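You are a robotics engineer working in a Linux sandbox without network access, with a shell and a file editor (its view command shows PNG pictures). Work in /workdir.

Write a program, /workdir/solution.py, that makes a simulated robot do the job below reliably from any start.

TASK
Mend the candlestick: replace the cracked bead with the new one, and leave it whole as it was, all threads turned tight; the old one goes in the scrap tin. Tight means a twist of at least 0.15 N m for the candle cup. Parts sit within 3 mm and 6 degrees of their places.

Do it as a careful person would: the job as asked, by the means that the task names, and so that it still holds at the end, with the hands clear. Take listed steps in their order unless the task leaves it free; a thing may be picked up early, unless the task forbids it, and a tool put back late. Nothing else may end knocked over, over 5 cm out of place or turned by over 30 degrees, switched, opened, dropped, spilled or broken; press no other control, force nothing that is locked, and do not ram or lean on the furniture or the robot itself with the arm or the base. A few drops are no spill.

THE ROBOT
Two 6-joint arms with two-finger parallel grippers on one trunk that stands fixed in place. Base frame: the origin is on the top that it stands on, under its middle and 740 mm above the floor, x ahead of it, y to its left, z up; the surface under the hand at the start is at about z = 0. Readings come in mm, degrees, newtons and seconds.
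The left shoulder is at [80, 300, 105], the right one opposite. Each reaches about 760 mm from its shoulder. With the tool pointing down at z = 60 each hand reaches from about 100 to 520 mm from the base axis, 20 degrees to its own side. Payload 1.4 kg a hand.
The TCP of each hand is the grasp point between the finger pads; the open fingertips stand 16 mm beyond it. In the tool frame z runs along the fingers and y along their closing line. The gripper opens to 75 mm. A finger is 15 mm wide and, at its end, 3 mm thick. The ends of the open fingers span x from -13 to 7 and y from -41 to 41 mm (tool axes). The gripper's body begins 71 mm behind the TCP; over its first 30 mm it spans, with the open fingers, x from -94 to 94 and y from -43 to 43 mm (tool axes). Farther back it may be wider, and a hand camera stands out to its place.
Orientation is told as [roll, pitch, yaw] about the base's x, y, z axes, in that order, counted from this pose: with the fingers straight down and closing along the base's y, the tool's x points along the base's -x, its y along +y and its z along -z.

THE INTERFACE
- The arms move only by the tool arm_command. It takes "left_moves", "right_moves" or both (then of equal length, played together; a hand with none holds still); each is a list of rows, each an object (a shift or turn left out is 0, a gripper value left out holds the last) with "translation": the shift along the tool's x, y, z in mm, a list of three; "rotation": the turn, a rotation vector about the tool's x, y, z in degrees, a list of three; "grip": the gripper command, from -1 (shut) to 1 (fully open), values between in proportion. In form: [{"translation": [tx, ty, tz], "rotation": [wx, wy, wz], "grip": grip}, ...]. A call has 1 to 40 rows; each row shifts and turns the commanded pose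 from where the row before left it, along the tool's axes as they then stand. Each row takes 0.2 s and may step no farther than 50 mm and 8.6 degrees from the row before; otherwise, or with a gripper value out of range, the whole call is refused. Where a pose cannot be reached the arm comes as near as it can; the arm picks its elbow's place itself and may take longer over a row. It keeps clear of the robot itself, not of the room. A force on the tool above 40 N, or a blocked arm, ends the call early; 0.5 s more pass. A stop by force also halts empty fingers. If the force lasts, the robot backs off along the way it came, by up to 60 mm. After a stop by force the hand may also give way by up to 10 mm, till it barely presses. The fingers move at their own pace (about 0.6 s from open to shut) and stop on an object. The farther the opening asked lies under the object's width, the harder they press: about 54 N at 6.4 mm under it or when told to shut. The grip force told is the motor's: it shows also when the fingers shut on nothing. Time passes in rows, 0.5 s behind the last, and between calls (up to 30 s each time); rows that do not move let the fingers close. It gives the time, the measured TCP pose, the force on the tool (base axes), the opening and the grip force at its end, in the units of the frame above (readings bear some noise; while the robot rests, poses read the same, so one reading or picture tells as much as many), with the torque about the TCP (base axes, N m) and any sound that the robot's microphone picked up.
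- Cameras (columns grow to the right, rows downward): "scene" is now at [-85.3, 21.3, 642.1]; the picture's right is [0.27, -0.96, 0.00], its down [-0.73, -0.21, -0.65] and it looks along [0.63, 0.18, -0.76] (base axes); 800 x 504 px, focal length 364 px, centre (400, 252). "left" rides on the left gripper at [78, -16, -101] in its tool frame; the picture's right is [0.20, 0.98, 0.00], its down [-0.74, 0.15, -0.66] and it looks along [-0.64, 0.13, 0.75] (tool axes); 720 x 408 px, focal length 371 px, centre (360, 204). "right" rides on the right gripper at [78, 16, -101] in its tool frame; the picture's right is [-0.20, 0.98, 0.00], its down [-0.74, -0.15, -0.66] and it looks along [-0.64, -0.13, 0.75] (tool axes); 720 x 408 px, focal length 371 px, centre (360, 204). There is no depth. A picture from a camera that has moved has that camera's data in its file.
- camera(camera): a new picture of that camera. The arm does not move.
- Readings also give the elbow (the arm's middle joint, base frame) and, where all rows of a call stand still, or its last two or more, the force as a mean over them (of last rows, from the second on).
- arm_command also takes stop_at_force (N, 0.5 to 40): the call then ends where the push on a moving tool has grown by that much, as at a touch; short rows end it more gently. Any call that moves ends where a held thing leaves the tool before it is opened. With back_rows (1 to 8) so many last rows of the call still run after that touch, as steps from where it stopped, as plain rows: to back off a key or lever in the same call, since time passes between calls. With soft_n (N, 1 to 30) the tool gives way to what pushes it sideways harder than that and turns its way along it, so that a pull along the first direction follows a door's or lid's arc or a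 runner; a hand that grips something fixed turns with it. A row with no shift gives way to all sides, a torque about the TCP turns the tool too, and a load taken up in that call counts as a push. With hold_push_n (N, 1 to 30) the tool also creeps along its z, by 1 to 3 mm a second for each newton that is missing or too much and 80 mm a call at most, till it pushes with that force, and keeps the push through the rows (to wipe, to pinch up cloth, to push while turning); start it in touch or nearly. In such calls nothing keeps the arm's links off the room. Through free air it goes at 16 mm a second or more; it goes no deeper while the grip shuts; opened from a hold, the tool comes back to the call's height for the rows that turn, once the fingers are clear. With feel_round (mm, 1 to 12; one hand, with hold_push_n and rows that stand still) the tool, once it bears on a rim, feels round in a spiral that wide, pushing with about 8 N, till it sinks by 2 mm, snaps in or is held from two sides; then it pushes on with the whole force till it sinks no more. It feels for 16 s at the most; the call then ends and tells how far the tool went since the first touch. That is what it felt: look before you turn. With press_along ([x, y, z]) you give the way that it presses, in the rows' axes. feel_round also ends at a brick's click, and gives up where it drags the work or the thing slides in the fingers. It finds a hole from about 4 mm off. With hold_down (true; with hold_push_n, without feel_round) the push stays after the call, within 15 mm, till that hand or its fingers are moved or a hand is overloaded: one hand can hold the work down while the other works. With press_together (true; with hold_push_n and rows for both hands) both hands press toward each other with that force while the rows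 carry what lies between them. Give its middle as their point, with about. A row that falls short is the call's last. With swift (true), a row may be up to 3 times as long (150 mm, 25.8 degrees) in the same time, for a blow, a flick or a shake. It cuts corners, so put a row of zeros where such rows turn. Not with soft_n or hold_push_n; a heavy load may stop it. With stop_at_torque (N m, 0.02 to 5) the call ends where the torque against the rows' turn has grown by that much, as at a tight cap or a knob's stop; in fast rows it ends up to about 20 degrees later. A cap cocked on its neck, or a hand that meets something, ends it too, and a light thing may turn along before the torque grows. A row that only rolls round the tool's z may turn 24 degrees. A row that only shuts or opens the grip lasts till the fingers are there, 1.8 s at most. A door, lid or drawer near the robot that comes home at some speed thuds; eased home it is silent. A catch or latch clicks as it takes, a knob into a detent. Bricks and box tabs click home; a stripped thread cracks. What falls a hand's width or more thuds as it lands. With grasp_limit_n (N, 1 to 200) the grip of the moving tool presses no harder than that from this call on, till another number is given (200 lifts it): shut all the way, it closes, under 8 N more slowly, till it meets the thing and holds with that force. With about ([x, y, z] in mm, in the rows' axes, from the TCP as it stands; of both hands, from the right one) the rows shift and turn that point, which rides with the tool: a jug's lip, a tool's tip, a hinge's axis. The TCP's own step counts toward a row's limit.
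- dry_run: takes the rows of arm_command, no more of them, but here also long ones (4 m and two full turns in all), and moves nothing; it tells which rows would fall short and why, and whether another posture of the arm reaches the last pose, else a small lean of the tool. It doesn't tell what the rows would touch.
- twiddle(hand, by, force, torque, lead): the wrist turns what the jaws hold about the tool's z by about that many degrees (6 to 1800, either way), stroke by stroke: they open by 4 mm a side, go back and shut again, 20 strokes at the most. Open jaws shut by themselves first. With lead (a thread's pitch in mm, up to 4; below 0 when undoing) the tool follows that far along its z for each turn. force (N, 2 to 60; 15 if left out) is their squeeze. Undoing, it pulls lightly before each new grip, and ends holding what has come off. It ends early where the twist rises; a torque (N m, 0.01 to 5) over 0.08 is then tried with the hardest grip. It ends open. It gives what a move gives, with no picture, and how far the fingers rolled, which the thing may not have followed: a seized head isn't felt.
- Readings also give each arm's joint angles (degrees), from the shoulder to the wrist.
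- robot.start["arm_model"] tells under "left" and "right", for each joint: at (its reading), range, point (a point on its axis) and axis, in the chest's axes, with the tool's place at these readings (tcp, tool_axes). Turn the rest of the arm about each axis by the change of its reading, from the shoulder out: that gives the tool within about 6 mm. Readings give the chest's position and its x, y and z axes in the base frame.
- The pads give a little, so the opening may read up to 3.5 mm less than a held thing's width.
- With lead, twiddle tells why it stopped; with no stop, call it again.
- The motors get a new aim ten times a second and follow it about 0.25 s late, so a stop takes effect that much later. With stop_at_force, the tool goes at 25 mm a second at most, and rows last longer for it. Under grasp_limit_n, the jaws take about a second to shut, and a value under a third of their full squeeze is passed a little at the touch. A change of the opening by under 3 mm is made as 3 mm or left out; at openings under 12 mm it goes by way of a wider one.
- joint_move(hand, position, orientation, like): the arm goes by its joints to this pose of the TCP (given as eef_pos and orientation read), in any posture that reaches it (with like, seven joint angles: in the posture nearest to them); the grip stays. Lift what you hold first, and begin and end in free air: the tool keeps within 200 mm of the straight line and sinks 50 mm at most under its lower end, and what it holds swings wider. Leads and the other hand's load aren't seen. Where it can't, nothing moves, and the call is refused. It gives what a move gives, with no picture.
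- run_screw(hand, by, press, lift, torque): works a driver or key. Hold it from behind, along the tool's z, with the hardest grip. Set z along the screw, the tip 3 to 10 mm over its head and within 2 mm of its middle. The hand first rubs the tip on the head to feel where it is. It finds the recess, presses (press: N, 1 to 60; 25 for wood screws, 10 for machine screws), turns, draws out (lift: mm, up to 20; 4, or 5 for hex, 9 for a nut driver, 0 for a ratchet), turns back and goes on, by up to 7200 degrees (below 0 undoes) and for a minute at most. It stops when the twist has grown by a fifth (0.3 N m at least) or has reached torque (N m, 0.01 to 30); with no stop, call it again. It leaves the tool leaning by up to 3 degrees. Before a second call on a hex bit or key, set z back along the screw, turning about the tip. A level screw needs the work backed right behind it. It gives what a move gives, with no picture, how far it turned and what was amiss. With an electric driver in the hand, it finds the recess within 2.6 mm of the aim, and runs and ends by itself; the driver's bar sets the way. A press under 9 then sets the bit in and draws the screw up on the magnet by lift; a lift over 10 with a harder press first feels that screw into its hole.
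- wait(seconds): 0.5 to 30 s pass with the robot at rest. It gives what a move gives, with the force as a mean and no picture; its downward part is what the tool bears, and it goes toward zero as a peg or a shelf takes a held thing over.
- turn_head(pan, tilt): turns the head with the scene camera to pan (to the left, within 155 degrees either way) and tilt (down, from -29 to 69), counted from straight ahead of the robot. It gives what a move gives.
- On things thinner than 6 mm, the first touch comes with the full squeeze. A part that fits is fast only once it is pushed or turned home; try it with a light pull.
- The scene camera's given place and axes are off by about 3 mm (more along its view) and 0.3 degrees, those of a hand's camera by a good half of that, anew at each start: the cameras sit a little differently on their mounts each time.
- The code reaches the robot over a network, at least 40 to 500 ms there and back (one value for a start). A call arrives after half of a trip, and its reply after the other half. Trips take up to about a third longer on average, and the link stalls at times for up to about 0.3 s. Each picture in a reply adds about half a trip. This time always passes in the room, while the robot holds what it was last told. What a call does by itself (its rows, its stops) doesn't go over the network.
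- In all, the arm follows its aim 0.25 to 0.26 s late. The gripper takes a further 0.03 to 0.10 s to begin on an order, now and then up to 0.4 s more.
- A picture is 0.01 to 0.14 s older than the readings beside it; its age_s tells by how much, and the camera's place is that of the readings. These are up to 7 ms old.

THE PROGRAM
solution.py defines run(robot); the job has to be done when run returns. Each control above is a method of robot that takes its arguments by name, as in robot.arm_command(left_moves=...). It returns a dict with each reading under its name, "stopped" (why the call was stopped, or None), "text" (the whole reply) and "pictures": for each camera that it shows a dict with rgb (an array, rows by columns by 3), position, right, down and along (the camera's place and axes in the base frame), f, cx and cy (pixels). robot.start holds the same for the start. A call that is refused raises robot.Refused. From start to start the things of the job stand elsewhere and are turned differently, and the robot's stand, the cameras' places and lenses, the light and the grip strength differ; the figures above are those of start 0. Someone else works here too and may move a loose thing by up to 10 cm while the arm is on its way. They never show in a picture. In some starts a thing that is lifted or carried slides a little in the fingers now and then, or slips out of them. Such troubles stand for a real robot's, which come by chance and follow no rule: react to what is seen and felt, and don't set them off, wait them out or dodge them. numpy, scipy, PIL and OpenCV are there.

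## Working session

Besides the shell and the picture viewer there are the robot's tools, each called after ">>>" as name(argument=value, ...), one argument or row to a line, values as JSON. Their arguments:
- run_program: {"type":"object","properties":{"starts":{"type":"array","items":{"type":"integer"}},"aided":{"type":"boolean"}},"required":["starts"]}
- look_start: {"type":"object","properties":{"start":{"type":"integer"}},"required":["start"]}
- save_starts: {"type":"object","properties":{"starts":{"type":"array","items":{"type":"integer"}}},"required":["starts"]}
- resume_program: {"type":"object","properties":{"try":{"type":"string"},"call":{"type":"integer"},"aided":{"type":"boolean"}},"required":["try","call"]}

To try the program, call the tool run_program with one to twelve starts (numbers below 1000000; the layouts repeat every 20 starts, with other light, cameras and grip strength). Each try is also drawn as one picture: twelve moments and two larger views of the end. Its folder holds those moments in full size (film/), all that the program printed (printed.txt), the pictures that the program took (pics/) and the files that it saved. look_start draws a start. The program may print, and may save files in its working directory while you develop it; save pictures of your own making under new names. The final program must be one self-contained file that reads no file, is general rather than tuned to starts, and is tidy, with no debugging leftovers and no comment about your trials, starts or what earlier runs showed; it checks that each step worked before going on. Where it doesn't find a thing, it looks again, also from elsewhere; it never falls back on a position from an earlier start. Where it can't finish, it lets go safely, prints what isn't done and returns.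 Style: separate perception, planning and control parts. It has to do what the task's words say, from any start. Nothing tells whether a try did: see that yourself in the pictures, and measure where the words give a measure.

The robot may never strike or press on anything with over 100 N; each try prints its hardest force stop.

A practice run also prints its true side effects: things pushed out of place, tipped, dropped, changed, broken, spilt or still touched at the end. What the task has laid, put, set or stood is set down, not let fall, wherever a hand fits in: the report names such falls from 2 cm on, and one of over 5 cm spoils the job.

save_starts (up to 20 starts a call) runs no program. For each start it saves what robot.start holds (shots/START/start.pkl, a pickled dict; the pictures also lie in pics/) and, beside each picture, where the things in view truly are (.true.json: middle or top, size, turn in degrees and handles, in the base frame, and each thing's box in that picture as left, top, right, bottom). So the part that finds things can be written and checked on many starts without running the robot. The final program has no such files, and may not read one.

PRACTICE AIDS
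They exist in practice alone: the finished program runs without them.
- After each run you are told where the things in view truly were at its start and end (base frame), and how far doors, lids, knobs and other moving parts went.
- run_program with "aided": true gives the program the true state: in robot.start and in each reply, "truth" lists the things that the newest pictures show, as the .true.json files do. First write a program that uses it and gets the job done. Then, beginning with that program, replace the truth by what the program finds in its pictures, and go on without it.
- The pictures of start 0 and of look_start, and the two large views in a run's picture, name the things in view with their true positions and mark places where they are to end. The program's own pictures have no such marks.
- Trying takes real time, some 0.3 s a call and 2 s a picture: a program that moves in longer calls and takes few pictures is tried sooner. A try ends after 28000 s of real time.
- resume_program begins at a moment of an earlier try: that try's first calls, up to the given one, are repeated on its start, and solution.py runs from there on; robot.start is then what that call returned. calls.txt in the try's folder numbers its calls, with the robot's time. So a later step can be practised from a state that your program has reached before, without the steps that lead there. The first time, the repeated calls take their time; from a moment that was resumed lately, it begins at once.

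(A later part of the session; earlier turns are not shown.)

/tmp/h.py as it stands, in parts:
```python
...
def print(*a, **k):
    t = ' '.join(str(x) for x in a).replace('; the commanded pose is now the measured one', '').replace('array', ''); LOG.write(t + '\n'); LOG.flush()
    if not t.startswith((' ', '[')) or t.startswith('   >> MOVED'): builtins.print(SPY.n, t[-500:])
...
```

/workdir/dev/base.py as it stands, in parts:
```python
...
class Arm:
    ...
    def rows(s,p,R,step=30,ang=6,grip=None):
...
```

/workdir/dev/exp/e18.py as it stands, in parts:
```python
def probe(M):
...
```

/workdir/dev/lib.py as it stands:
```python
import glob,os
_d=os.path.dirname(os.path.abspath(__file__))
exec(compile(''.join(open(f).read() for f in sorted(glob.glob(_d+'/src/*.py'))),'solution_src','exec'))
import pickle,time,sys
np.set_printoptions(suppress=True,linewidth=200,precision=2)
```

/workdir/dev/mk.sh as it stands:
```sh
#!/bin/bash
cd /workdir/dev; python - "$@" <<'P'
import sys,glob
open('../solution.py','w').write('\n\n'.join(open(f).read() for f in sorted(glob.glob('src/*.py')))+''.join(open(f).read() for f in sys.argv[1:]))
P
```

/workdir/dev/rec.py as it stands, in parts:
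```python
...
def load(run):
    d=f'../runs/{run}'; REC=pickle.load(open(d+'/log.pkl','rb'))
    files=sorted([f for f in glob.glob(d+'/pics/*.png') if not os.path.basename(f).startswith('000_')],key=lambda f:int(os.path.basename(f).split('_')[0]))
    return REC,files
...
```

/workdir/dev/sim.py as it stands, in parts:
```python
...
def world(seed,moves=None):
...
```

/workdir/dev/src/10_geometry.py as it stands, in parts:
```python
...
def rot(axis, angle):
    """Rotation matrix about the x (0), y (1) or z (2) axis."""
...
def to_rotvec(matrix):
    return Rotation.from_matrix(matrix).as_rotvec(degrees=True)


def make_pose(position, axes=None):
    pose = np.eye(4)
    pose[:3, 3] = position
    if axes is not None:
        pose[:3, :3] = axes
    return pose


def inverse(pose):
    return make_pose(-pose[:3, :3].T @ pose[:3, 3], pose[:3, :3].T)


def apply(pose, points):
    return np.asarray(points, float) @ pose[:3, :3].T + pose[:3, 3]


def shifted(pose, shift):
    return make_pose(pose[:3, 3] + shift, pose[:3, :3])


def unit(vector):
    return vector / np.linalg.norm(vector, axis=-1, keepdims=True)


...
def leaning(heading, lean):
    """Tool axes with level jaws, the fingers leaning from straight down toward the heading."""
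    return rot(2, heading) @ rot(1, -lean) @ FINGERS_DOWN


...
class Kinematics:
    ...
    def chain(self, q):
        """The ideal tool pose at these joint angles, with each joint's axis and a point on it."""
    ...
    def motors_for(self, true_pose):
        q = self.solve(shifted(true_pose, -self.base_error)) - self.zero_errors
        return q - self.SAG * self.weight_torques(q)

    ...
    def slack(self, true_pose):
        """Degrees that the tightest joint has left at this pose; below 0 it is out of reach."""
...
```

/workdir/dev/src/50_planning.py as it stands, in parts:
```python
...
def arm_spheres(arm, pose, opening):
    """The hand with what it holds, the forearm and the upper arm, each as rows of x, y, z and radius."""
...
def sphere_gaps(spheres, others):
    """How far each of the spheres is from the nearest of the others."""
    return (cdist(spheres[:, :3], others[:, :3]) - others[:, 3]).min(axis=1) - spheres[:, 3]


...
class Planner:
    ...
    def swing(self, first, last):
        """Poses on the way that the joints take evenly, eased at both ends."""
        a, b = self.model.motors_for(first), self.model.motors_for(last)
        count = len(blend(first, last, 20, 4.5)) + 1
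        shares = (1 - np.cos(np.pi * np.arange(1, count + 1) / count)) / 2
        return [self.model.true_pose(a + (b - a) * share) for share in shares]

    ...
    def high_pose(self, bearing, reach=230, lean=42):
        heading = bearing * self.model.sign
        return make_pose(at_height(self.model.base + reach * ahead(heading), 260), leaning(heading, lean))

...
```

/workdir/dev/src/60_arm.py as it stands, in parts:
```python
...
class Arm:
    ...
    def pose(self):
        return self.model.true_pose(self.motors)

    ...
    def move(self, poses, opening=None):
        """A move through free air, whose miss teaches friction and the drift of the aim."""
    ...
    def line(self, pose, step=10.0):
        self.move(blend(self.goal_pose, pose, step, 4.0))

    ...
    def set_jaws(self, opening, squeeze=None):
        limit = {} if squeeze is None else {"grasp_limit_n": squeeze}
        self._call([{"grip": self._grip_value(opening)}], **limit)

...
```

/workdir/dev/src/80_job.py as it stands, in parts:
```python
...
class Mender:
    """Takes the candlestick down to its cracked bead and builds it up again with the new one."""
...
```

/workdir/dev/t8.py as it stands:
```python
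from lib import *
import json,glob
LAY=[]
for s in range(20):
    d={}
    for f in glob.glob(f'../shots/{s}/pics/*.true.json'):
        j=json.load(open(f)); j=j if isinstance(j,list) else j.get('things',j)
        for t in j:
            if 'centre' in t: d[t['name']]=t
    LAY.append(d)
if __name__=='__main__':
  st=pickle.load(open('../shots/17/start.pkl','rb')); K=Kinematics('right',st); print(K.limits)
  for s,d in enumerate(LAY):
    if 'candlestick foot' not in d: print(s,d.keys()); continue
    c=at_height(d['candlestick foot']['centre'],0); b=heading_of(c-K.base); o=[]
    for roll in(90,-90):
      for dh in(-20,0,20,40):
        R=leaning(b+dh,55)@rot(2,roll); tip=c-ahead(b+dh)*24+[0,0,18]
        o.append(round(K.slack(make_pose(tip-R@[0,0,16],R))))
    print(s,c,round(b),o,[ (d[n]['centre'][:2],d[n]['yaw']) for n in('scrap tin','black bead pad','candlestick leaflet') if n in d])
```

```bash
cd /workdir/dev; grep -v "^   cup" ../runs/035_start12/log.txt | tail -n 122 | cut -c1-170 | sed 's/goal //; s/, / /g'
```

```text
   locate_stick #[1 2] 0.30 at [226.3  58.    0.5] d [-0.2 -0.5  0.5] | candlestick foot err [-6.7  3.   0.5] t0 y-75.0
[492 996s] _hold_foot 
   confirm_stick #[3] 0.31 at [226.4  61.   -1.8] d [ 0.1  3.  -2.3] | candlestick foot err [-6.6  6.  -1.8] t0 y-75.0
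press 21.710310331579024 [0.4 -2.9 19.7]
   confirm_stick #[4] 0.40 at [226.3  58.   -0.6] d [ 0.   0.  -1.1] | candlestick foot err [-6.7  3.  -0.6] t0 y-75.0
  stroke -105.5 hand -105.7 T [-0.05 -0.07 0.07] F [-2.1 -0.8 -0.1] RF [-1.1 -0.7 20.1] rel -97.0 foot -75.0 [233.0 55.0 85.0]
  stroke -105.5 hand -105.6 T [0.02 0.19 0.07] F [-1.4 0.1 2.8] RF [-1.1 -0.1 20.6] rel 164.0 foot -75.0 [233.0 55.0 85.0]
  stroke -105.5 hand -105.4 T [-0.03 0.15 0.02] F [-0.8 -0.6 1.3] RF [-0.1 0.9 20.6] rel 65.0 foot -75.0 [233.0 55.0 85.0]
  stroke -105.5 hand -105.6 T [-0.08 -0.01 0.05] F [-1.9 0.8 1.7] RF [-1.4 -1.3 21.3] rel -35.0 foot -75.0 [233.0 55.0 85.0]
  stroke -105.5 hand -105.5 T [0.04 0.06 0.06] F [-1.3 0.0 2.1] RF [0.5 -1.0 21.2] rel -134.0 foot -75.0 [233.0 55.0 85.0]
  stroke -105.5 hand -105.5 T [0.02 0.06 0.06] F [-2.0 0.4 2.1] RF [-0.9 0.0 20.7] rel 128.0 foot -75.0 [233.0 55.0 85.0]
  stroke -105.5 hand -105.5 T [0.02 0.05 -0.02] F [-0.6 0.3 2.6] RF [-0.1 -1.4 20.7] rel 28.0 foot -75.0 [233.0 55.0 85.0]
  stroke -105.5 hand -106.0 T [-0.03 0.01 0.07] F [-3.1 -0.4 1.0] RF [-0.8 0.5 20.4] rel -73.0 foot -75.0 [233.0 55.0 85.0]
  stroke -105.5 hand -105.2 T [0.04 0.05 0.09] F [-2.0 0.8 3.1] RF [0.4 -0.9 21.9] rel -170.0 foot -75.0 [233.0 55.0 85.0]
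  stroke -105.5 hand -105.7 T [0.05 0.11 0.07] F [-1.0 -0.5 1.8] RF [-1.7 0.4 20.7] rel 90.0 foot -75.0 [233.0 55.0 85.0]
  stroke -105.5 hand -105.4 T [0.02 0.04 0.04] F [-2.4 -0.1 1.3] RF [-0.7 -0.3 21.4] rel -11.0 foot -75.0 [233.0 55.0 85.0]
  stroke -105.5 hand -106.0 T [-0.02 0.0 -0.02] F [-1.0 1.3 3.8] RF [-0.6 -0.8 21.3] rel -109.0 foot -75.0 [233.0 55.0 85.0]
  stroke -105.5 hand -105.6 T [0.06 0.06 0.04] F [-2.7 -0.3 2.6] RF [-1.1 -0.5 21.1] rel 152.0 foot -75.0 [233.0 55.0 85.0]
  stroke -105.5 hand -105.2 T [0.03 -0.11 0.08] F [-3.0 -0.4 0.9] RF [0.3 -1.2 20.7] rel 50.0 foot -75.0 [233.0 55.0 85.0]
  s -25.5 hand -25.2 T [-0.02 -0.01 0.09] F [-0.1 -2.4 5.5] RF [0.4 -0.8 21.0] rel 31.0 foot -75.0 [233.0 55.0 85.0]
  t -29.5 hand -29.2 T [-0.12 -0.02 0.1] F [-1.1 -1.0 3.5] RF [0.4 -2.1 20.5] rel 27.0 foot -75.0 [233.0 55.0 85.0]
  t -33.5 hand -32.6 T [-0.08 0.18 0.09] F [0.2 -1.9 4.4] RF [0.3 -1.4 20.4] rel 24.0 foot -75.0 [233.0 55.0 85.0]
  t -37.5 hand -37.3 T [-0.04 0.08 0.11] F [-1.2 -1.1 5.7] RF [-0.2 -1.3 20.3] rel 19.0 foot -75.0 [233.0 55.0 85.0]
  t -41.5 hand -40.6 T [-0.17 0.04 0.1] F [-0.3 0.2 1.3] RF [-0.5 -2.6 20.8] rel 16.0 foot -75.0 [233.0 55.0 85.0]
  t -45.5 hand -44.8 T [-0.05 0.16 0.09] F [0.1 -0.7 4.9] RF [-0.4 -0.3 20.5] rel 12.0 foot -75.0 [233.0 55.0 85.0]
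  t -49.5 hand -48.9 T [-0.15 0.06 0.08] F [-0.6 -1.6 4.4] RF [-0.3 -1.1 20.7] rel 8.0 foot -75.0 [233.0 55.0 85.0]
  t -53.5 hand -53.1 T [-0.04 0.07 0.15] F [-0.3 -1.8 3.5] RF [0.2 0.0 20.5] rel 4.0 foot -75.0 [233.0 56.0 85.0]
  t -57.5 hand -57.0 T [-0.03 0.02 0.1] F [-1.3 0.0 3.7] RF [-0.4 -1.0 20.5] rel 0.0 foot -75.0 [233.0 56.0 85.0]
  t -61.5 hand -61.2 T [-0.17 0.07 0.18] F [-1.4 1.4 1.7] RF [-0.3 -1.2 19.9] rel -4.0 foot -75.0 [233.0 56.0 85.0]
  t -65.5 hand -64.9 T [-0.15 0.12 0.19] F [-2.4 0.1 0.5] RF [0.2 -2.2 20.5] rel -7.0 foot -75.0 [233.0 56.0 85.0]
  t -69.5 hand -68.9 T [-0.01 0.05 0.06] F [-0.4 -0.7 3.2] RF [-0.6 0.0 19.6] rel -11.0 foot -75.0 [233.0 56.0 85.0]
  t -73.5 hand -72.7 T [-0.02 0.06 0.09] F [-1.4 0.1 2.6] RF [0.1 -1.3 20.3] rel -15.0 foot -75.0 [233.0 56.0 85.0]
  t -77.5 hand -76.8 T [-0.08 0.03 0.18] F [-1.8 1.5 2.3] RF [-0.3 -0.6 21.6] rel -19.0 foot -75.0 [233.0 56.0 85.0]
  t -81.5 hand -81.0 T [0.03 -0.07 0.24] F [-1.7 -1.5 3.7] RF [0.8 0.0 21.1] rel -22.0 foot -75.0 [234.0 56.0 85.0]
  t -85.5 hand -84.6 T [-0.03 0.15 0.22] F [-1.6 -1.8 1.8] RF [-1.5 -0.1 20.5] rel -26.0 foot -75.0 [233.0 56.0 85.0]
  t -89.5 hand -89.2 T [0.01 0.08 0.15] F [-2.0 0.3 3.4] RF [-0.1 -0.6 20.7] rel -30.0 foot -75.0 [234.0 56.0 85.0]
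  t -93.5 hand -92.9 T [0.07 0.07 0.33] F [-2.5 -0.8 2.3] RF [0.1 0.3 19.8] rel -34.0 foot -75.0 [234.0 56.0 85.0]
  t -97.5 hand -97.1 T [0.07 0.13 0.2] F [-2.1 -1.2 2.9] RF [-0.5 -1.4 20.7] rel -38.0 foot -75.0 [234.0 56.0 85.0]
  t -101.5 hand -101.1 T [0.06 0.18 0.15] F [-0.6 -0.4 2.1] RF [-1.7 -0.2 20.1] rel -39.0 foot -76.0 [234.0 56.0 85.0]
  t -105.5 hand -105.3 T [0.09 0.12 0.21] F [-1.9 -1.3 1.4] RF [-1.4 -0.7 20.4] rel -43.0 foot -76.0 [234.0 56.0 85.0]
  u -101.5 hand -102.5 T [0.15 0.22 -0.29] F [3.9 -0.2 5.3] RF [0.4 -1.1 20.5] rel -42.0 foot -76.0 [233.0 56.0 85.0]
  u -97.5 hand -98.4 T [-0.02 0.03 -0.28] F [0.4 0.9 4.3] RF [0.4 -2.3 20.3] rel -40.0 foot -75.0 [233.0 56.0 85.0]
  u -93.5 hand -94.4 T [0.01 0.06 -0.2] F [1.9 0.1 5.5] RF [0.2 -1.4 19.4] rel -36.0 foot -75.0 [233.0 56.0 85.0]
  u -89.5 hand -90.2 T [0.11 0.16 -0.3] F [2.7 -0.4 5.6] RF [-0.7 -1.4 21.1] rel -32.0 foot -75.0 [233.0 56.0 85.0]
  u -85.5 hand -86.2 T [-0.02 -0.02 -0.15] F [1.8 -0.5 4.3] RF [0.1 -0.6 19.6] rel -28.0 foot -75.0 [233.0 56.0 85.0]
  u -81.5 hand -82.1 T [0.13 0.07 -0.22] F [2.5 -1.2 4.7] RF [0.9 -1.6 20.7] rel -24.0 foot -75.0 [233.0 56.0 85.0]
  u -77.5 hand -78.1 T [0.03 0.04 -0.14] F [3.3 -0.8 4.8] RF [1.1 -1.2 20.6] rel -20.0 foot -75.0 [233.0 56.0 85.0]
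  u -73.5 hand -73.6 T [0.07 0.08 -0.12] F [2.9 -0.8 3.5] RF [0.3 -1.8 19.7] rel -15.0 foot -75.0 [233.0 56.0 85.0]
  u -69.5 hand -69.8 T [0.07 0.07 -0.06] F [2.0 -1.5 5.0] RF [0.0 -1.6 19.6] rel -12.0 foot -75.0 [233.0 56.0 85.0]
  u -65.5 hand -65.7 T [0.09 0.17 -0.19] F [3.6 -1.4 5.3] RF [-0.6 -0.4 19.9] rel -8.0 foot -75.0 [233.0 56.0 85.0]
  u -61.5 hand -61.8 T [0.1 0.13 -0.08] F [2.4 -2.6 4.2] RF [-1.5 0.6 21.1] rel -4.0 foot -75.0 [233.0 56.0 85.0]
  u -57.5 hand -57.7 T [0.05 0.05 0.0] F [1.1 -1.8 4.0] RF [0.4 -0.3 20.3] rel 0.0 foot -75.0 [233.0 56.0 85.0]
  u -53.5 hand -53.2 T [0.09 0.1 -0.07] F [2.4 -1.5 3.0] RF [0.1 -0.7 21.1] rel 5.0 foot -75.0 [233.0 56.0 85.0]
  u -49.5 hand -49.5 T [-0.03 -0.12 -0.1] F [-0.1 1.6 1.7] RF [-0.5 -0.4 19.3] rel 8.0 foot -75.0 [233.0 56.0 85.0]
  u -45.5 hand -45.1 T [0.01 0.04 -0.08] F [0.8 1.2 1.6] RF [-1.0 0.1 21.1] rel 13.0 foot -75.0 [233.0 56.0 85.0]
  u -41.5 hand -41.1 T [0.02 -0.01 -0.05] F [0.9 1.7 0.6] RF [0.2 0.8 20.2] rel 17.0 foot -75.0 [233.0 56.0 85.0]
  u -37.5 hand -37.2 T [0.12 -0.01 -0.06] F [1.8 -0.7 1.9] RF [0.0 0.3 19.9] rel 21.0 foot -75.0 [233.0 56.0 85.0]
  u -33.5 hand -33.5 T [0.13 -0.05 -0.11] F [1.4 0.2 1.7] RF [-0.5 0.1 21.4] rel 24.0 foot -75.0 [233.0 56.0 85.0]
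  u -29.5 hand -28.8 T [-0.05 -0.11 -0.13] F [1.6 1.1 0.8] RF [0.1 0.6 20.1] rel 29.0 foot -75.0 [233.0 56.0 85.0]
  u -25.5 hand -25.0 T [0.17 0.0 -0.1] F [2.4 0.2 0.5] RF [-0.7 -0.4 20.9] rel 33.0 foot -75.0 [233.0 56.0 85.0]
  u -21.5 hand -20.9 T [0.04 0.06 -0.09] F [1.7 1.7 1.5] RF [-0.4 -0.4 21.4] rel 37.0 foot -75.0 [233.0 56.0 85.0]
  u -17.5 hand -17.3 T [0.12 0.04 -0.08] F [1.6 -0.4 2.0] RF [0.2 0.5 21.5] rel 40.0 foot -75.0 [233.0 56.0 85.0]
  regrip -5.5 hand -4.7 T [-0.14 -0.02 -0.03] F [2.2 1.9 -0.5] RF [-0.4 -1.5 19.8] rel 41.0 foot -75.0 [233.0 56.0 85.0]
   !! 609 1211.6 stopped in row 30 (left hand): the torque grew by the amount asked None twist -0.02 w 32.4 0.0 yaw -76.8
  stop True -74.8 hand -74.8 T [0.05 -0.15 -0.02] F [0.4 -0.1 0.1] RF [0.7 0.2 -0.1] rel -28.0 foot -74.0 [234.0 55.0 85.0]
   time: 1211.6
left_eef_pos: [232.5 46.2 204.5]
left_orientation: [2.1 -48.0 -76.8]
left_wrist_force: [0.4 -0.1 0.1]
left_wrist_torque: [0.05 -0.15 -0.02]
left_grip_width: 32.4
left_finger_force: 54.6
left_joint angles: [48.4 -22.4 0.0 114.3 43.0 71.3 -19.6]
left_elbow: [6.9 359.9 348.9]
right_eef_pos: [235.5 26.1 38.3]
right_orientation: [53.5 -0.8 6.1]
right_wrist_force: [0.7 0.2 -0.1]
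right_wrist_torque: [0.08 0.01 -0.02]
right_grip_width: 0.0
right_finger_force: 34.2
right_joint angles: [40.4 11.2 0.0 134.3 -3.3 48.8 48.6]
right_elbow: [114.0 -254.0 363.8]
left joints allow a turn about the tool's z of: [100.0 -140.0]
chest position: [0.1 0.0 105.0]
chest axes: [[1.0 0.0 0.0] [0.0 1.0 0.0] [0.0 0.0 1.0]]
head pan tilt: [4.9 49.9]
stopped in row 30 (left hand): the torque grew by the amount asked
  regrip -5.5 hand -5.0 T [-0.12 0.02 -0.01] F [0.1 2.8 -0.3] RF [-0.4 -0.1 0.4] rel -29.0 foot -74.0 [234.0 55.0 85.0]
   >> foot 613 [233.0 55.0 85.0] [239.0 57.0 85.0] 0
  stop False -105.5 hand -103.1 T [0.11 0.16 0.18] F [-0.1 0.2 2.4] RF [0.0 -1.2 2.0] rel -36.0 foot -164.0 [239.0 57.0 85.0]
   time: 1231.3
left_eef_pos: [238.3 50.1 198.9]
left_orientation: [5.7 -45.9 -108.4]
left_wrist_force: [-0.1 0.2 2.4]
left_wrist_torque: [0.11 0.16 0.18]
left_grip_width: 32.0
left_finger_force: 52.4
left_joint angles: [40.2 -11.4 0.0 104.3 59.8 51.2 -56.0]
left_elbow: [35.0 321.2 364.0]
right_eef_pos: [233.5 21.1 31.5]
right_orientation: [51.3 0.0 5.7]
right_wrist_force: [0.0 -1.2 2.0]
right_wrist_torque: [0.01 0.05 0.0]
right_grip_width: 0.0
right_finger_force: 34.6
right_joint angles: [40.5 11.2 0.0 134.3 -1.0 50.1 48.0]
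right_elbow: [114.0 -254.0 363.8]
left joints allow a turn about the tool's z of: [60.0 -190.0]
chest position: [0.1 0.0 105.0]
chest axes: [[1.0 0.0 0.0] [0.0 1.0 0.0] [0.0 0.0 1.0]]
head pan tilt: [4.9 49.9]
   {'stopped': None 'text': 'left hand would fall short: row 2 (row 2: joint 4 at its end (1 is at the shoulder); short by 540.0 mm and 0.0 degrees; no clear posture rea
END 614 1231.3 4 cpu 6
```

```bash
cd /workdir/dev; cat > exp/x_probe.py <<'P'


import re, pickle
def run(robot):
    M = Mender(robot); L, R = M.arms; rng = np.random.default_rng(1); out = []
    for arm in M.arms:
        arm.line(make_pose(arm.pose[:3, 3] + (-50, 25 * arm.model.sign, 60), leaning(0, 22)), 25)
        arm.move(M.plan[arm].swing(arm.goal_pose, M.plan[arm].high_pose(35)), 75)
    for k, (P, op) in enumerate([(make_pose([260, 30, 330], leaning(80, 45)), 75), (make_pose([260, 30, 330], leaning(80, 50) @ rot(2, 90)), 0), (make_pose([330, 30, 330], leaning(40, 45)), 75)]):
        R.move(M.plan[R].swing(R.goal_pose, P), op)
        L.set_jaws(30 if k < 2 else 75)
        others = np.vstack(arm_spheres(R, R.pose, R.opening)); n = 0
        while n < 70:
            T = make_pose(P[:3, 3] + rng.uniform(-90, 90, 3) + (0, -30, 30), leaning(rng.uniform(-100, 10), rng.uniform(35, 57)))
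            d = unit(rng.normal(size=3) + (0, 1.5, 0))
            poses = [shifted(T, d * s) for s in np.arange(200, 40, -4)]
            g = [sphere_gaps(arm_spheres(L, p, L.opening)[0], others).min() for p in poses[::13]]
            if g[0] < 90 or g[-1] > 10 or min(L.model.slack(p) for p in poses[::13]) < 5: continue
            n += 1; rows = []; aim = L.aim
            for p in poses:
                c = L.model.chain(L.model.motors_for(p))[0]; s = inverse(aim) @ c; aim = c
                rows.append({'translation': s[:3, 3].tolist(), 'rotation': to_rotvec(s[:3, :3]).tolist()})
            t = robot.dry_run(left_moves=rows)['text']
            m = re.search(r'row (\d+): ([^;]*);', t)
            if n < 3: print(t[:600])
            out.append((k, R.pose, R.opening, L.opening, poses, m and int(m[1]), m and m[2]))
    pickle.dump(out, open('probe.pkl', 'wb'))
P
./mk.sh exp/x_probe.py
```

```text
(no output)
```

>>> run_program(
  starts=[12],
  aided=true,
)

```text
start 12: the program ran to its end; ended at 61 s after 220 calls; force stops 0; side effects: none; picture: runs/036_start12/film.png
truly, at the start (base frame, mm): candlestick foot middle [235.0, 59.0, 85.0], turned -77.0 degrees; new bead middle [205.0, 332.0, 22.0], turned -91.0 degrees; silver collar middle [235.0, 59.0, 70.0], turned -77.0 degrees; silver baluster middle [235.0, 59.0, 96.0], turned -77.0 degrees; silver collar middle [235.0, 59.0, 122.0], turned -77.0 degrees; drip pan middle [235.0, 59.0, 155.0], turned -77.0 degrees; candle cup middle [235.0, 59.0, 180.0], turned -77.0 degrees; cracked bead middle [235.0, 59.0, 50.0], turned -77.0 degrees; stick tin top [223.0, -110.0, 4.0], turned -93.0 degrees; black bead pad middle [205.0, 332.0, 4.0], turned -91.0 degrees; candlestick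 leaflet middle [495.0, 72.0, 133.0], turned -94.0 degrees; scrap tin middle [223.0, -110.0, 14.0], turned -93.0 degrees
truly, at the end (base frame, mm): candlestick foot middle [235.0, 59.0, 85.0], turned -77.0 degrees; new bead middle [205.0, 332.0, 22.0], turned -91.0 degrees; silver collar middle [235.0, 59.0, 70.0], turned -77.0 degrees; silver baluster middle [235.0, 59.0, 96.0], turned -77.0 degrees; silver collar middle [235.0, 59.0, 122.0], turned -77.0 degrees; drip pan middle [235.0, 59.0, 155.0], turned -77.0 degrees; candle cup middle [235.0, 59.0, 180.0], turned -77.0 degrees; cracked bead middle [235.0, 59.0, 50.0], turned -77.0 degrees; stick tin top [223.0, -110.0, 4.0], turned -93.0 degrees; black bead pad middle [205.0, 332.0, 4.0], turned -91.0 degrees; candlestick leaflet middle [495.0, 72.0, 133.0], turned -94.0 degrees; scrap tin middle [223.0, -110.0, 14.0], turned -93.0 degrees
left hand would fall short: row 35, 36, 37, 38, 39, 40 (row 35: the arm would meet the other arm; short by 7.0 mm and 0.0 degrees; no clear posture reaches the last pose from here; it does with the tool turned by [-10.0, 1.0, -11.0] degrees about the base axes)
left hand would fall short: row 38, 39, 40 (row 38: the arm would meet the other arm; short by 4.0 mm and 0.0 degrees; no clear posture reaches the last pose from here; it does with the tool turned by [-7.0, 10.0, -9.0] degrees about the base axes)
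every row is in reach
every row is in reach
left hand would fall short: row 25, 26, 27, 28, 29, 30, 31, 32, 33, 34, 35, 36, 37, 38, 39, 40 (row 25: the arm would meet the other arm; short by 6.0 mm and 0.0 degrees; no clear posture reaches the last pose from here; it does with the tool turned by [-12.0, 15.0, -23.0] degrees about the base axes)
every row is in reach
```

```bash
cd /workdir/dev; cat > /tmp/e.py <<'P'
from sim import *
R,M=world(12); L,Rt=M.arms
out=pickle.load(open('../runs/036_start12/probe.pkl','rb'))
for k in range(3):
  res=[];free=[]
  for kk,RP,ro,lo,poses,row,why in out:
    if kk!=k: continue
    b=np.vstack(arm_spheres(Rt,RP,ro))
    def gap(p):
        a=np.vstack(arm_spheres(L,p,lo)); d=cdist(a[:,:3],b[:,:3])-a[:,3:4]-b[:,3]; i,j=np.unravel_index(d.argmin(),d.shape)
        return round(d.min()),apply(inverse(p),a[i,:3]).round().astype(int).tolist(),apply(inverse(RP),b[j,:3]).round().astype(int).tolist()
    if row is None: free.append(min(gap(p)[0] for p in poses))
    elif 'other arm' in why and row>1: res.append(gap(poses[row-1]))
  res.sort(); print(k,'free',sorted(free)); print([r[0] for r in res]); print(*res[-5:],*res[:3],sep='\n')
P
./py /tmp/e.py
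```

```text
0 free [-22, -22, -21, -20, -19, -14, -14, -13, -13, -13, -13, -12, -11, -10, -10, -10, -10, -10, -8, -8, -7, -7, -5, -4, -3, -2, -2, -1, -1, 1, 2, 3, 3, 4, 4, 4, 5, 5, 5, 6, 7, 7]
[-30, -16, -15, -15, -13, -12, -11, -9, -8, -8, -6, -6, -5, -3, -2, -1, 4, 10, 20, 43]
(-1, [-30, -30, -54], [-10, 40, 2])
(4, [-44, 0, -160], [-80, -44, -59])
(10, [-44, 0, -160], [-33, -45, -34])
(20, [-5, -34, -83], [-10, 40, 2])
(43, [-44, -34, -83], [-1, 38, 11])
(-30, [-44, 0, -112], [-80, 44, -59])
(-16, [-44, 0, -112], [-80, 44, -59])
(-15, [-82, -34, -83], [-33, 46, -34])
1 free [-35, -32, -23, -23, -23, -22, -20, -20, -19, -18, -18, -18, -17, -17, -17, -17, -17, -16, -16, -15, -15, -15, -14, -14, -13, -12, -12, -11, -11, -10, -10, -9, -6, -6, -6, -5, -3, -3, -2, -1, -1, 0, 1, 1, 3, 3, 3, 4, 4, 4, 5, 5, 5, 6, 6, 7, 9, 9, 9, 10, 10, 10]
[-2]
(-2, [-102, 23, -212], [86, 28, -110])
(-2, [-102, 23, -212], [86, 28, -110])
2 free [-26, -21, -21, -20, -20, -20, -19, -19, -19, -18, -17, -17, -17, -17, -17, -16, -16, -16, -15, -15, -13, -12, -12, -12, -11, -11, -11, -11, -10, -10, -9, -9, -7, -5, -5, -5, -5, -4, -3, -2, -1, -1, 0, 2, 2, 3, 3, 4, 7, 7, 9, 10]
[-15, -13, -7, -7, -6, -6, -2, 0, 0, 4, 7, 12, 16, 21, 21, 30, 32]
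(16, [-4, -54, -53], [-1, -38, 11])
(21, [-56, -47, -56], [-1, 38, 11])
(21, [-30, -52, -54], [-1, 38, 11])
(30, [-44, 0, -160], [-21, 41, -14])
(32, [-82, 34, -83], [-1, 38, 11])
(-15, [-56, 47, -56], [-80, 43, -59])
(-13, [86, -28, -110], [0, 46, -33])
(-7, [-44, 0, -160], [-80, 43, -59])
```

```bash
cd /workdir/dev; cat > /tmp/e.py <<'P'
from sim import *
np.set_printoptions(precision=0,suppress=True,linewidth=200)
R,M=world(12); L,Rt=M.arms
out=pickle.load(open('../runs/036_start12/probe.pkl','rb'))
for kk,RP,ro,lo,poses,row,why in out:
    if row and 'other arm' in why and row>1 and kk!=1:
        p=poses[row-1]; rel=inverse(p)@RP
        a=apply(rel,[[0,0,0],[0,37,16],[0,-37,16],[-44,0,-100]]); b=apply(inverse(rel),[[0,0,0],[-44,0,-100],[-44,0,-166]])
        print(kk,*a,'|',*b)
P
./py /tmp/e.py
```

```text
0 [ 18. -57. -67.] [ 52. -44. -85.] [  1. -47. -32.] [ -54.  -96. -138.] | [-19. -59.  65.] [-89. -17.  -8.] [-120.   31.  -41.]
0 [-82.   6. -18.] [-48. -14. -28.] [-90.  40.   1.] [-164.  -21.  -85.] | [17. 43. 70.] [-70.  58.   6.] [-127.   84.  -13.]
0 [-10. -14. -24.] [ 22. -24. -46.] [-16.  16.   3.] [-103.  -47.  -69.] | [ 12. -18.  19.] [-75.  26. -29.] [-124.   70.  -38.]
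0 [ -63. -100.  -87.] [ -29.  -86. -104.] [-82. -92. -52.] [-132. -139. -161.] | [  3.  -8. 146.] [-67.  31.  72.] [-98.  77.  36.]
0 [ 74. -65. -76.] [103. -44. -97.] [ 61. -63. -38.] [  -3. -103. -144.] | [-75. -85.  51.] [-131.  -31.  -25.] [-148.   21.  -62.]
0 [-22. -70. -75.] [ 16. -76. -88.] [-38. -44. -49.] [ -95. -106. -147.] | [ 15. -55.  88.] [-67. -34.  20.] [-117.    1.   -6.]
0 [ 38. -54. -61.] [ 67. -41. -84.] [ 26. -44. -23.] [ -46.  -93. -119.] | [-38. -69.  42.] [-102.  -11.  -25.] [-126.   44.  -53.]
0 [-78.  39. -23.] [-47.  21. -41.] [-81.  74.  -2.] [-174.   12.  -67.] | [55. 51. 50.] [-38.  85.   4.] [-94. 120.  -0.]
0 [-18. -45. -71.] [ 16. -53. -91.] [-28. -17. -44.] [-105.  -79. -128.] | [ 29. -56.  59.] [-56. -19.   1.] [-105.   22.  -15.]
0 [-29. -57. -83.] [   2.  -59. -109.] [-37. -33. -51.] [-121.  -93. -129.] | [ 25. -69.  74.] [-54. -15.  23.] [-94.  37.  10.]
0 [  3. -53. -32.] [ 34. -43. -55.] [-10. -40.   4.] [-80. -92. -91.] | [-25. -29.  48.] [-94.  25. -17.] [-123.   78.  -44.]
0 [ -4. -46. -40.] [ 30. -43. -62.] [-17. -26.  -7.] [-88. -84. -99.] | [ -6. -38.  47.] [-84.   9. -15.] [-122.   57.  -37.]
0 [-36. -82. -43.] [ -3. -70. -62.] [-54. -71.  -8.] [-110. -121. -114.] | [-18.  -5.  98.] [-89.  37.  26.] [-120.   85.   -7.]
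0 [-58. -48. -18.] [-22. -46. -36.] [-74. -28.  13.] [-135.  -86.  -85.] | [-1. 17. 75.] [-79.  54.   9.] [-121.   98.  -18.]
0 [  52.  -55. -120.] [  81.  -34. -139.] [ 38. -54. -83.] [ -21.  -93. -191.] | [ -40. -107.   85.] [-97. -57.   7.] [-115.   -7.  -32.]
0 [  60.  -85. -105.] [  94.  -99. -122.] [ 51. -54. -81.] [ -27. -117. -163.] | [  25. -144.   24.] [ -63. -114.  -34.] [-116.  -78.  -48.]
0 [ -9. -10.  -7.] [ 25. -14. -28.] [-20.  16.  22.] [-95. -46. -64.] | [ 2. -3. 14.] [-82.  38. -43.] [-127.   82.  -61.]
0 [  53.  -64. -105.] [  90.  -56. -119.] [ 31. -48. -75.] [ -12. -103. -184.] | [  -0. -112.   74.] [-77. -87.   0.] [-117.  -47.  -34.]
0 [  -9.  -98. -142.] [  20. -121. -157.] [ -10.  -61. -125.] [-105. -121. -189.] | [  88. -136.   59.] [  -7. -111.   12.] [-66. -83.   7.]
0 [ 27. -40. -52.] [ 59. -44. -76.] [ 18. -16. -21.] [ -64.  -77. -101.] | [ -5. -69.  18.] [-86. -18. -35.] [-128.   31.  -49.]
2 [ -22.  -78. -167.] [  11.  -66. -188.] [ -37.  -67. -132.] [ -99. -118. -234.] | [  33. -113.  144.] [-37. -65.  75.] [-67. -15.  44.]
2 [   7.  -91. -107.] [  38.  -78. -129.] [ -6. -81. -70.] [ -73. -130. -169.] | [-26. -85. 108.] [-92. -31.  39.] [-118.   22.   10.]
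2 [ 66. -57. -57.] [ 87. -23. -67.] [ 56. -73. -22.] [  -3.  -86. -136.] | [-86. -24.  54.] [-124.   18.  -39.] [-124.   59.  -91.]
2 [ 13. 138.  -5.] [ 47. 125. -23.] [  5. 169.  19.] [-76. 106. -59.] | [ 79.  72. -88.] [ -10.  105. -142.] [ -62.  143. -154.]
2 [ -6. -64. -69.] [ 23. -46. -90.] [-19. -60. -31.] [ -84. -103. -135.] | [-20. -39.  84.] [-79.  15.  10.] [-99.  68. -25.]
2 [-23.  31.  46.] [11. 42. 28.] [-41.  44.  80.] [-96.  -8. -25.] | [ 10.  50. -33.] [ -63.   89. -104.] [ -97.  136. -136.]
2 [-154.   33.  -75.] [-125.   53.  -95.] [-168.   35.  -38.] [-230.   -6. -143.] | [147.  22.  91.] [90. 75. 15.] [ 71. 126. -21.]
2 [ 16. -61. -46.] [ 48. -47. -66.] [  1. -52. -10.] [ -60. -100. -113.] | [-33. -41.  57.] [-100.    7.  -15.] [-127.   58.  -47.]
2 [ -34. -107.  -60.] [-12. -74. -64.] [ -54. -123.  -28.] [ -79. -136. -155.] | [-14.  62. 110.] [-74.  85.  21.] [-89. 117. -34.]
2 [ 21. -90. -86.] [ 40. -55. -86.] [   3. -111.  -56.] [ -20. -116. -184.] | [-41.  24. 117.] [-100.   43.   27.] [-114.   70.  -32.]
2 [ -81. -114.  -61.] [-60. -80. -65.] [-100. -132.  -30.] [-127. -143. -156.] | [ 23.  95. 117.] [-35. 118.  28.] [-49. 149. -29.]
2 [ 12. -79. -58.] [ 36. -51. -74.] [ -0. -87. -20.] [ -61. -114. -132.] | [-51.  -9.  84.] [-97.  41.  -1.] [-105.   88.  -47.]
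2 [   8.  -88. -157.] [  36.  -61. -167.] [ -12.  -96. -123.] [ -48. -124. -244.] | [-14. -58. 170.] [-76. -27.  85.] [-95.  13.  36.]
2 [ -64. -104.  -99.] [ -41.  -72. -110.] [ -76. -118.  -64.] [-130. -135. -180.] | [  3.  32. 154.] [-41.  74.  63.] [-46. 115.  12.]
2 [ 51. -76. -52.] [ 68. -40. -55.] [ 40. -99. -21.] [  -6. -100. -142.] | [-77.  17.  70.] [-120.   46.  -26.] [-122.   76.  -85.]
2 [ 42. -73. -88.] [ 62. -38. -91.] [ 26. -94. -58.] [  -6. -100. -183.] | [-58.  -5. 108.] [-111.   19.   16.] [-121.   49.  -43.]
2 [ -61. -125.  -50.] [-42. -89. -52.] [ -78. -146.  -20.] [-104. -151. -147.] | [  5. 104. 105.] [-51. 125.  14.] [-63. 153. -45.]
```

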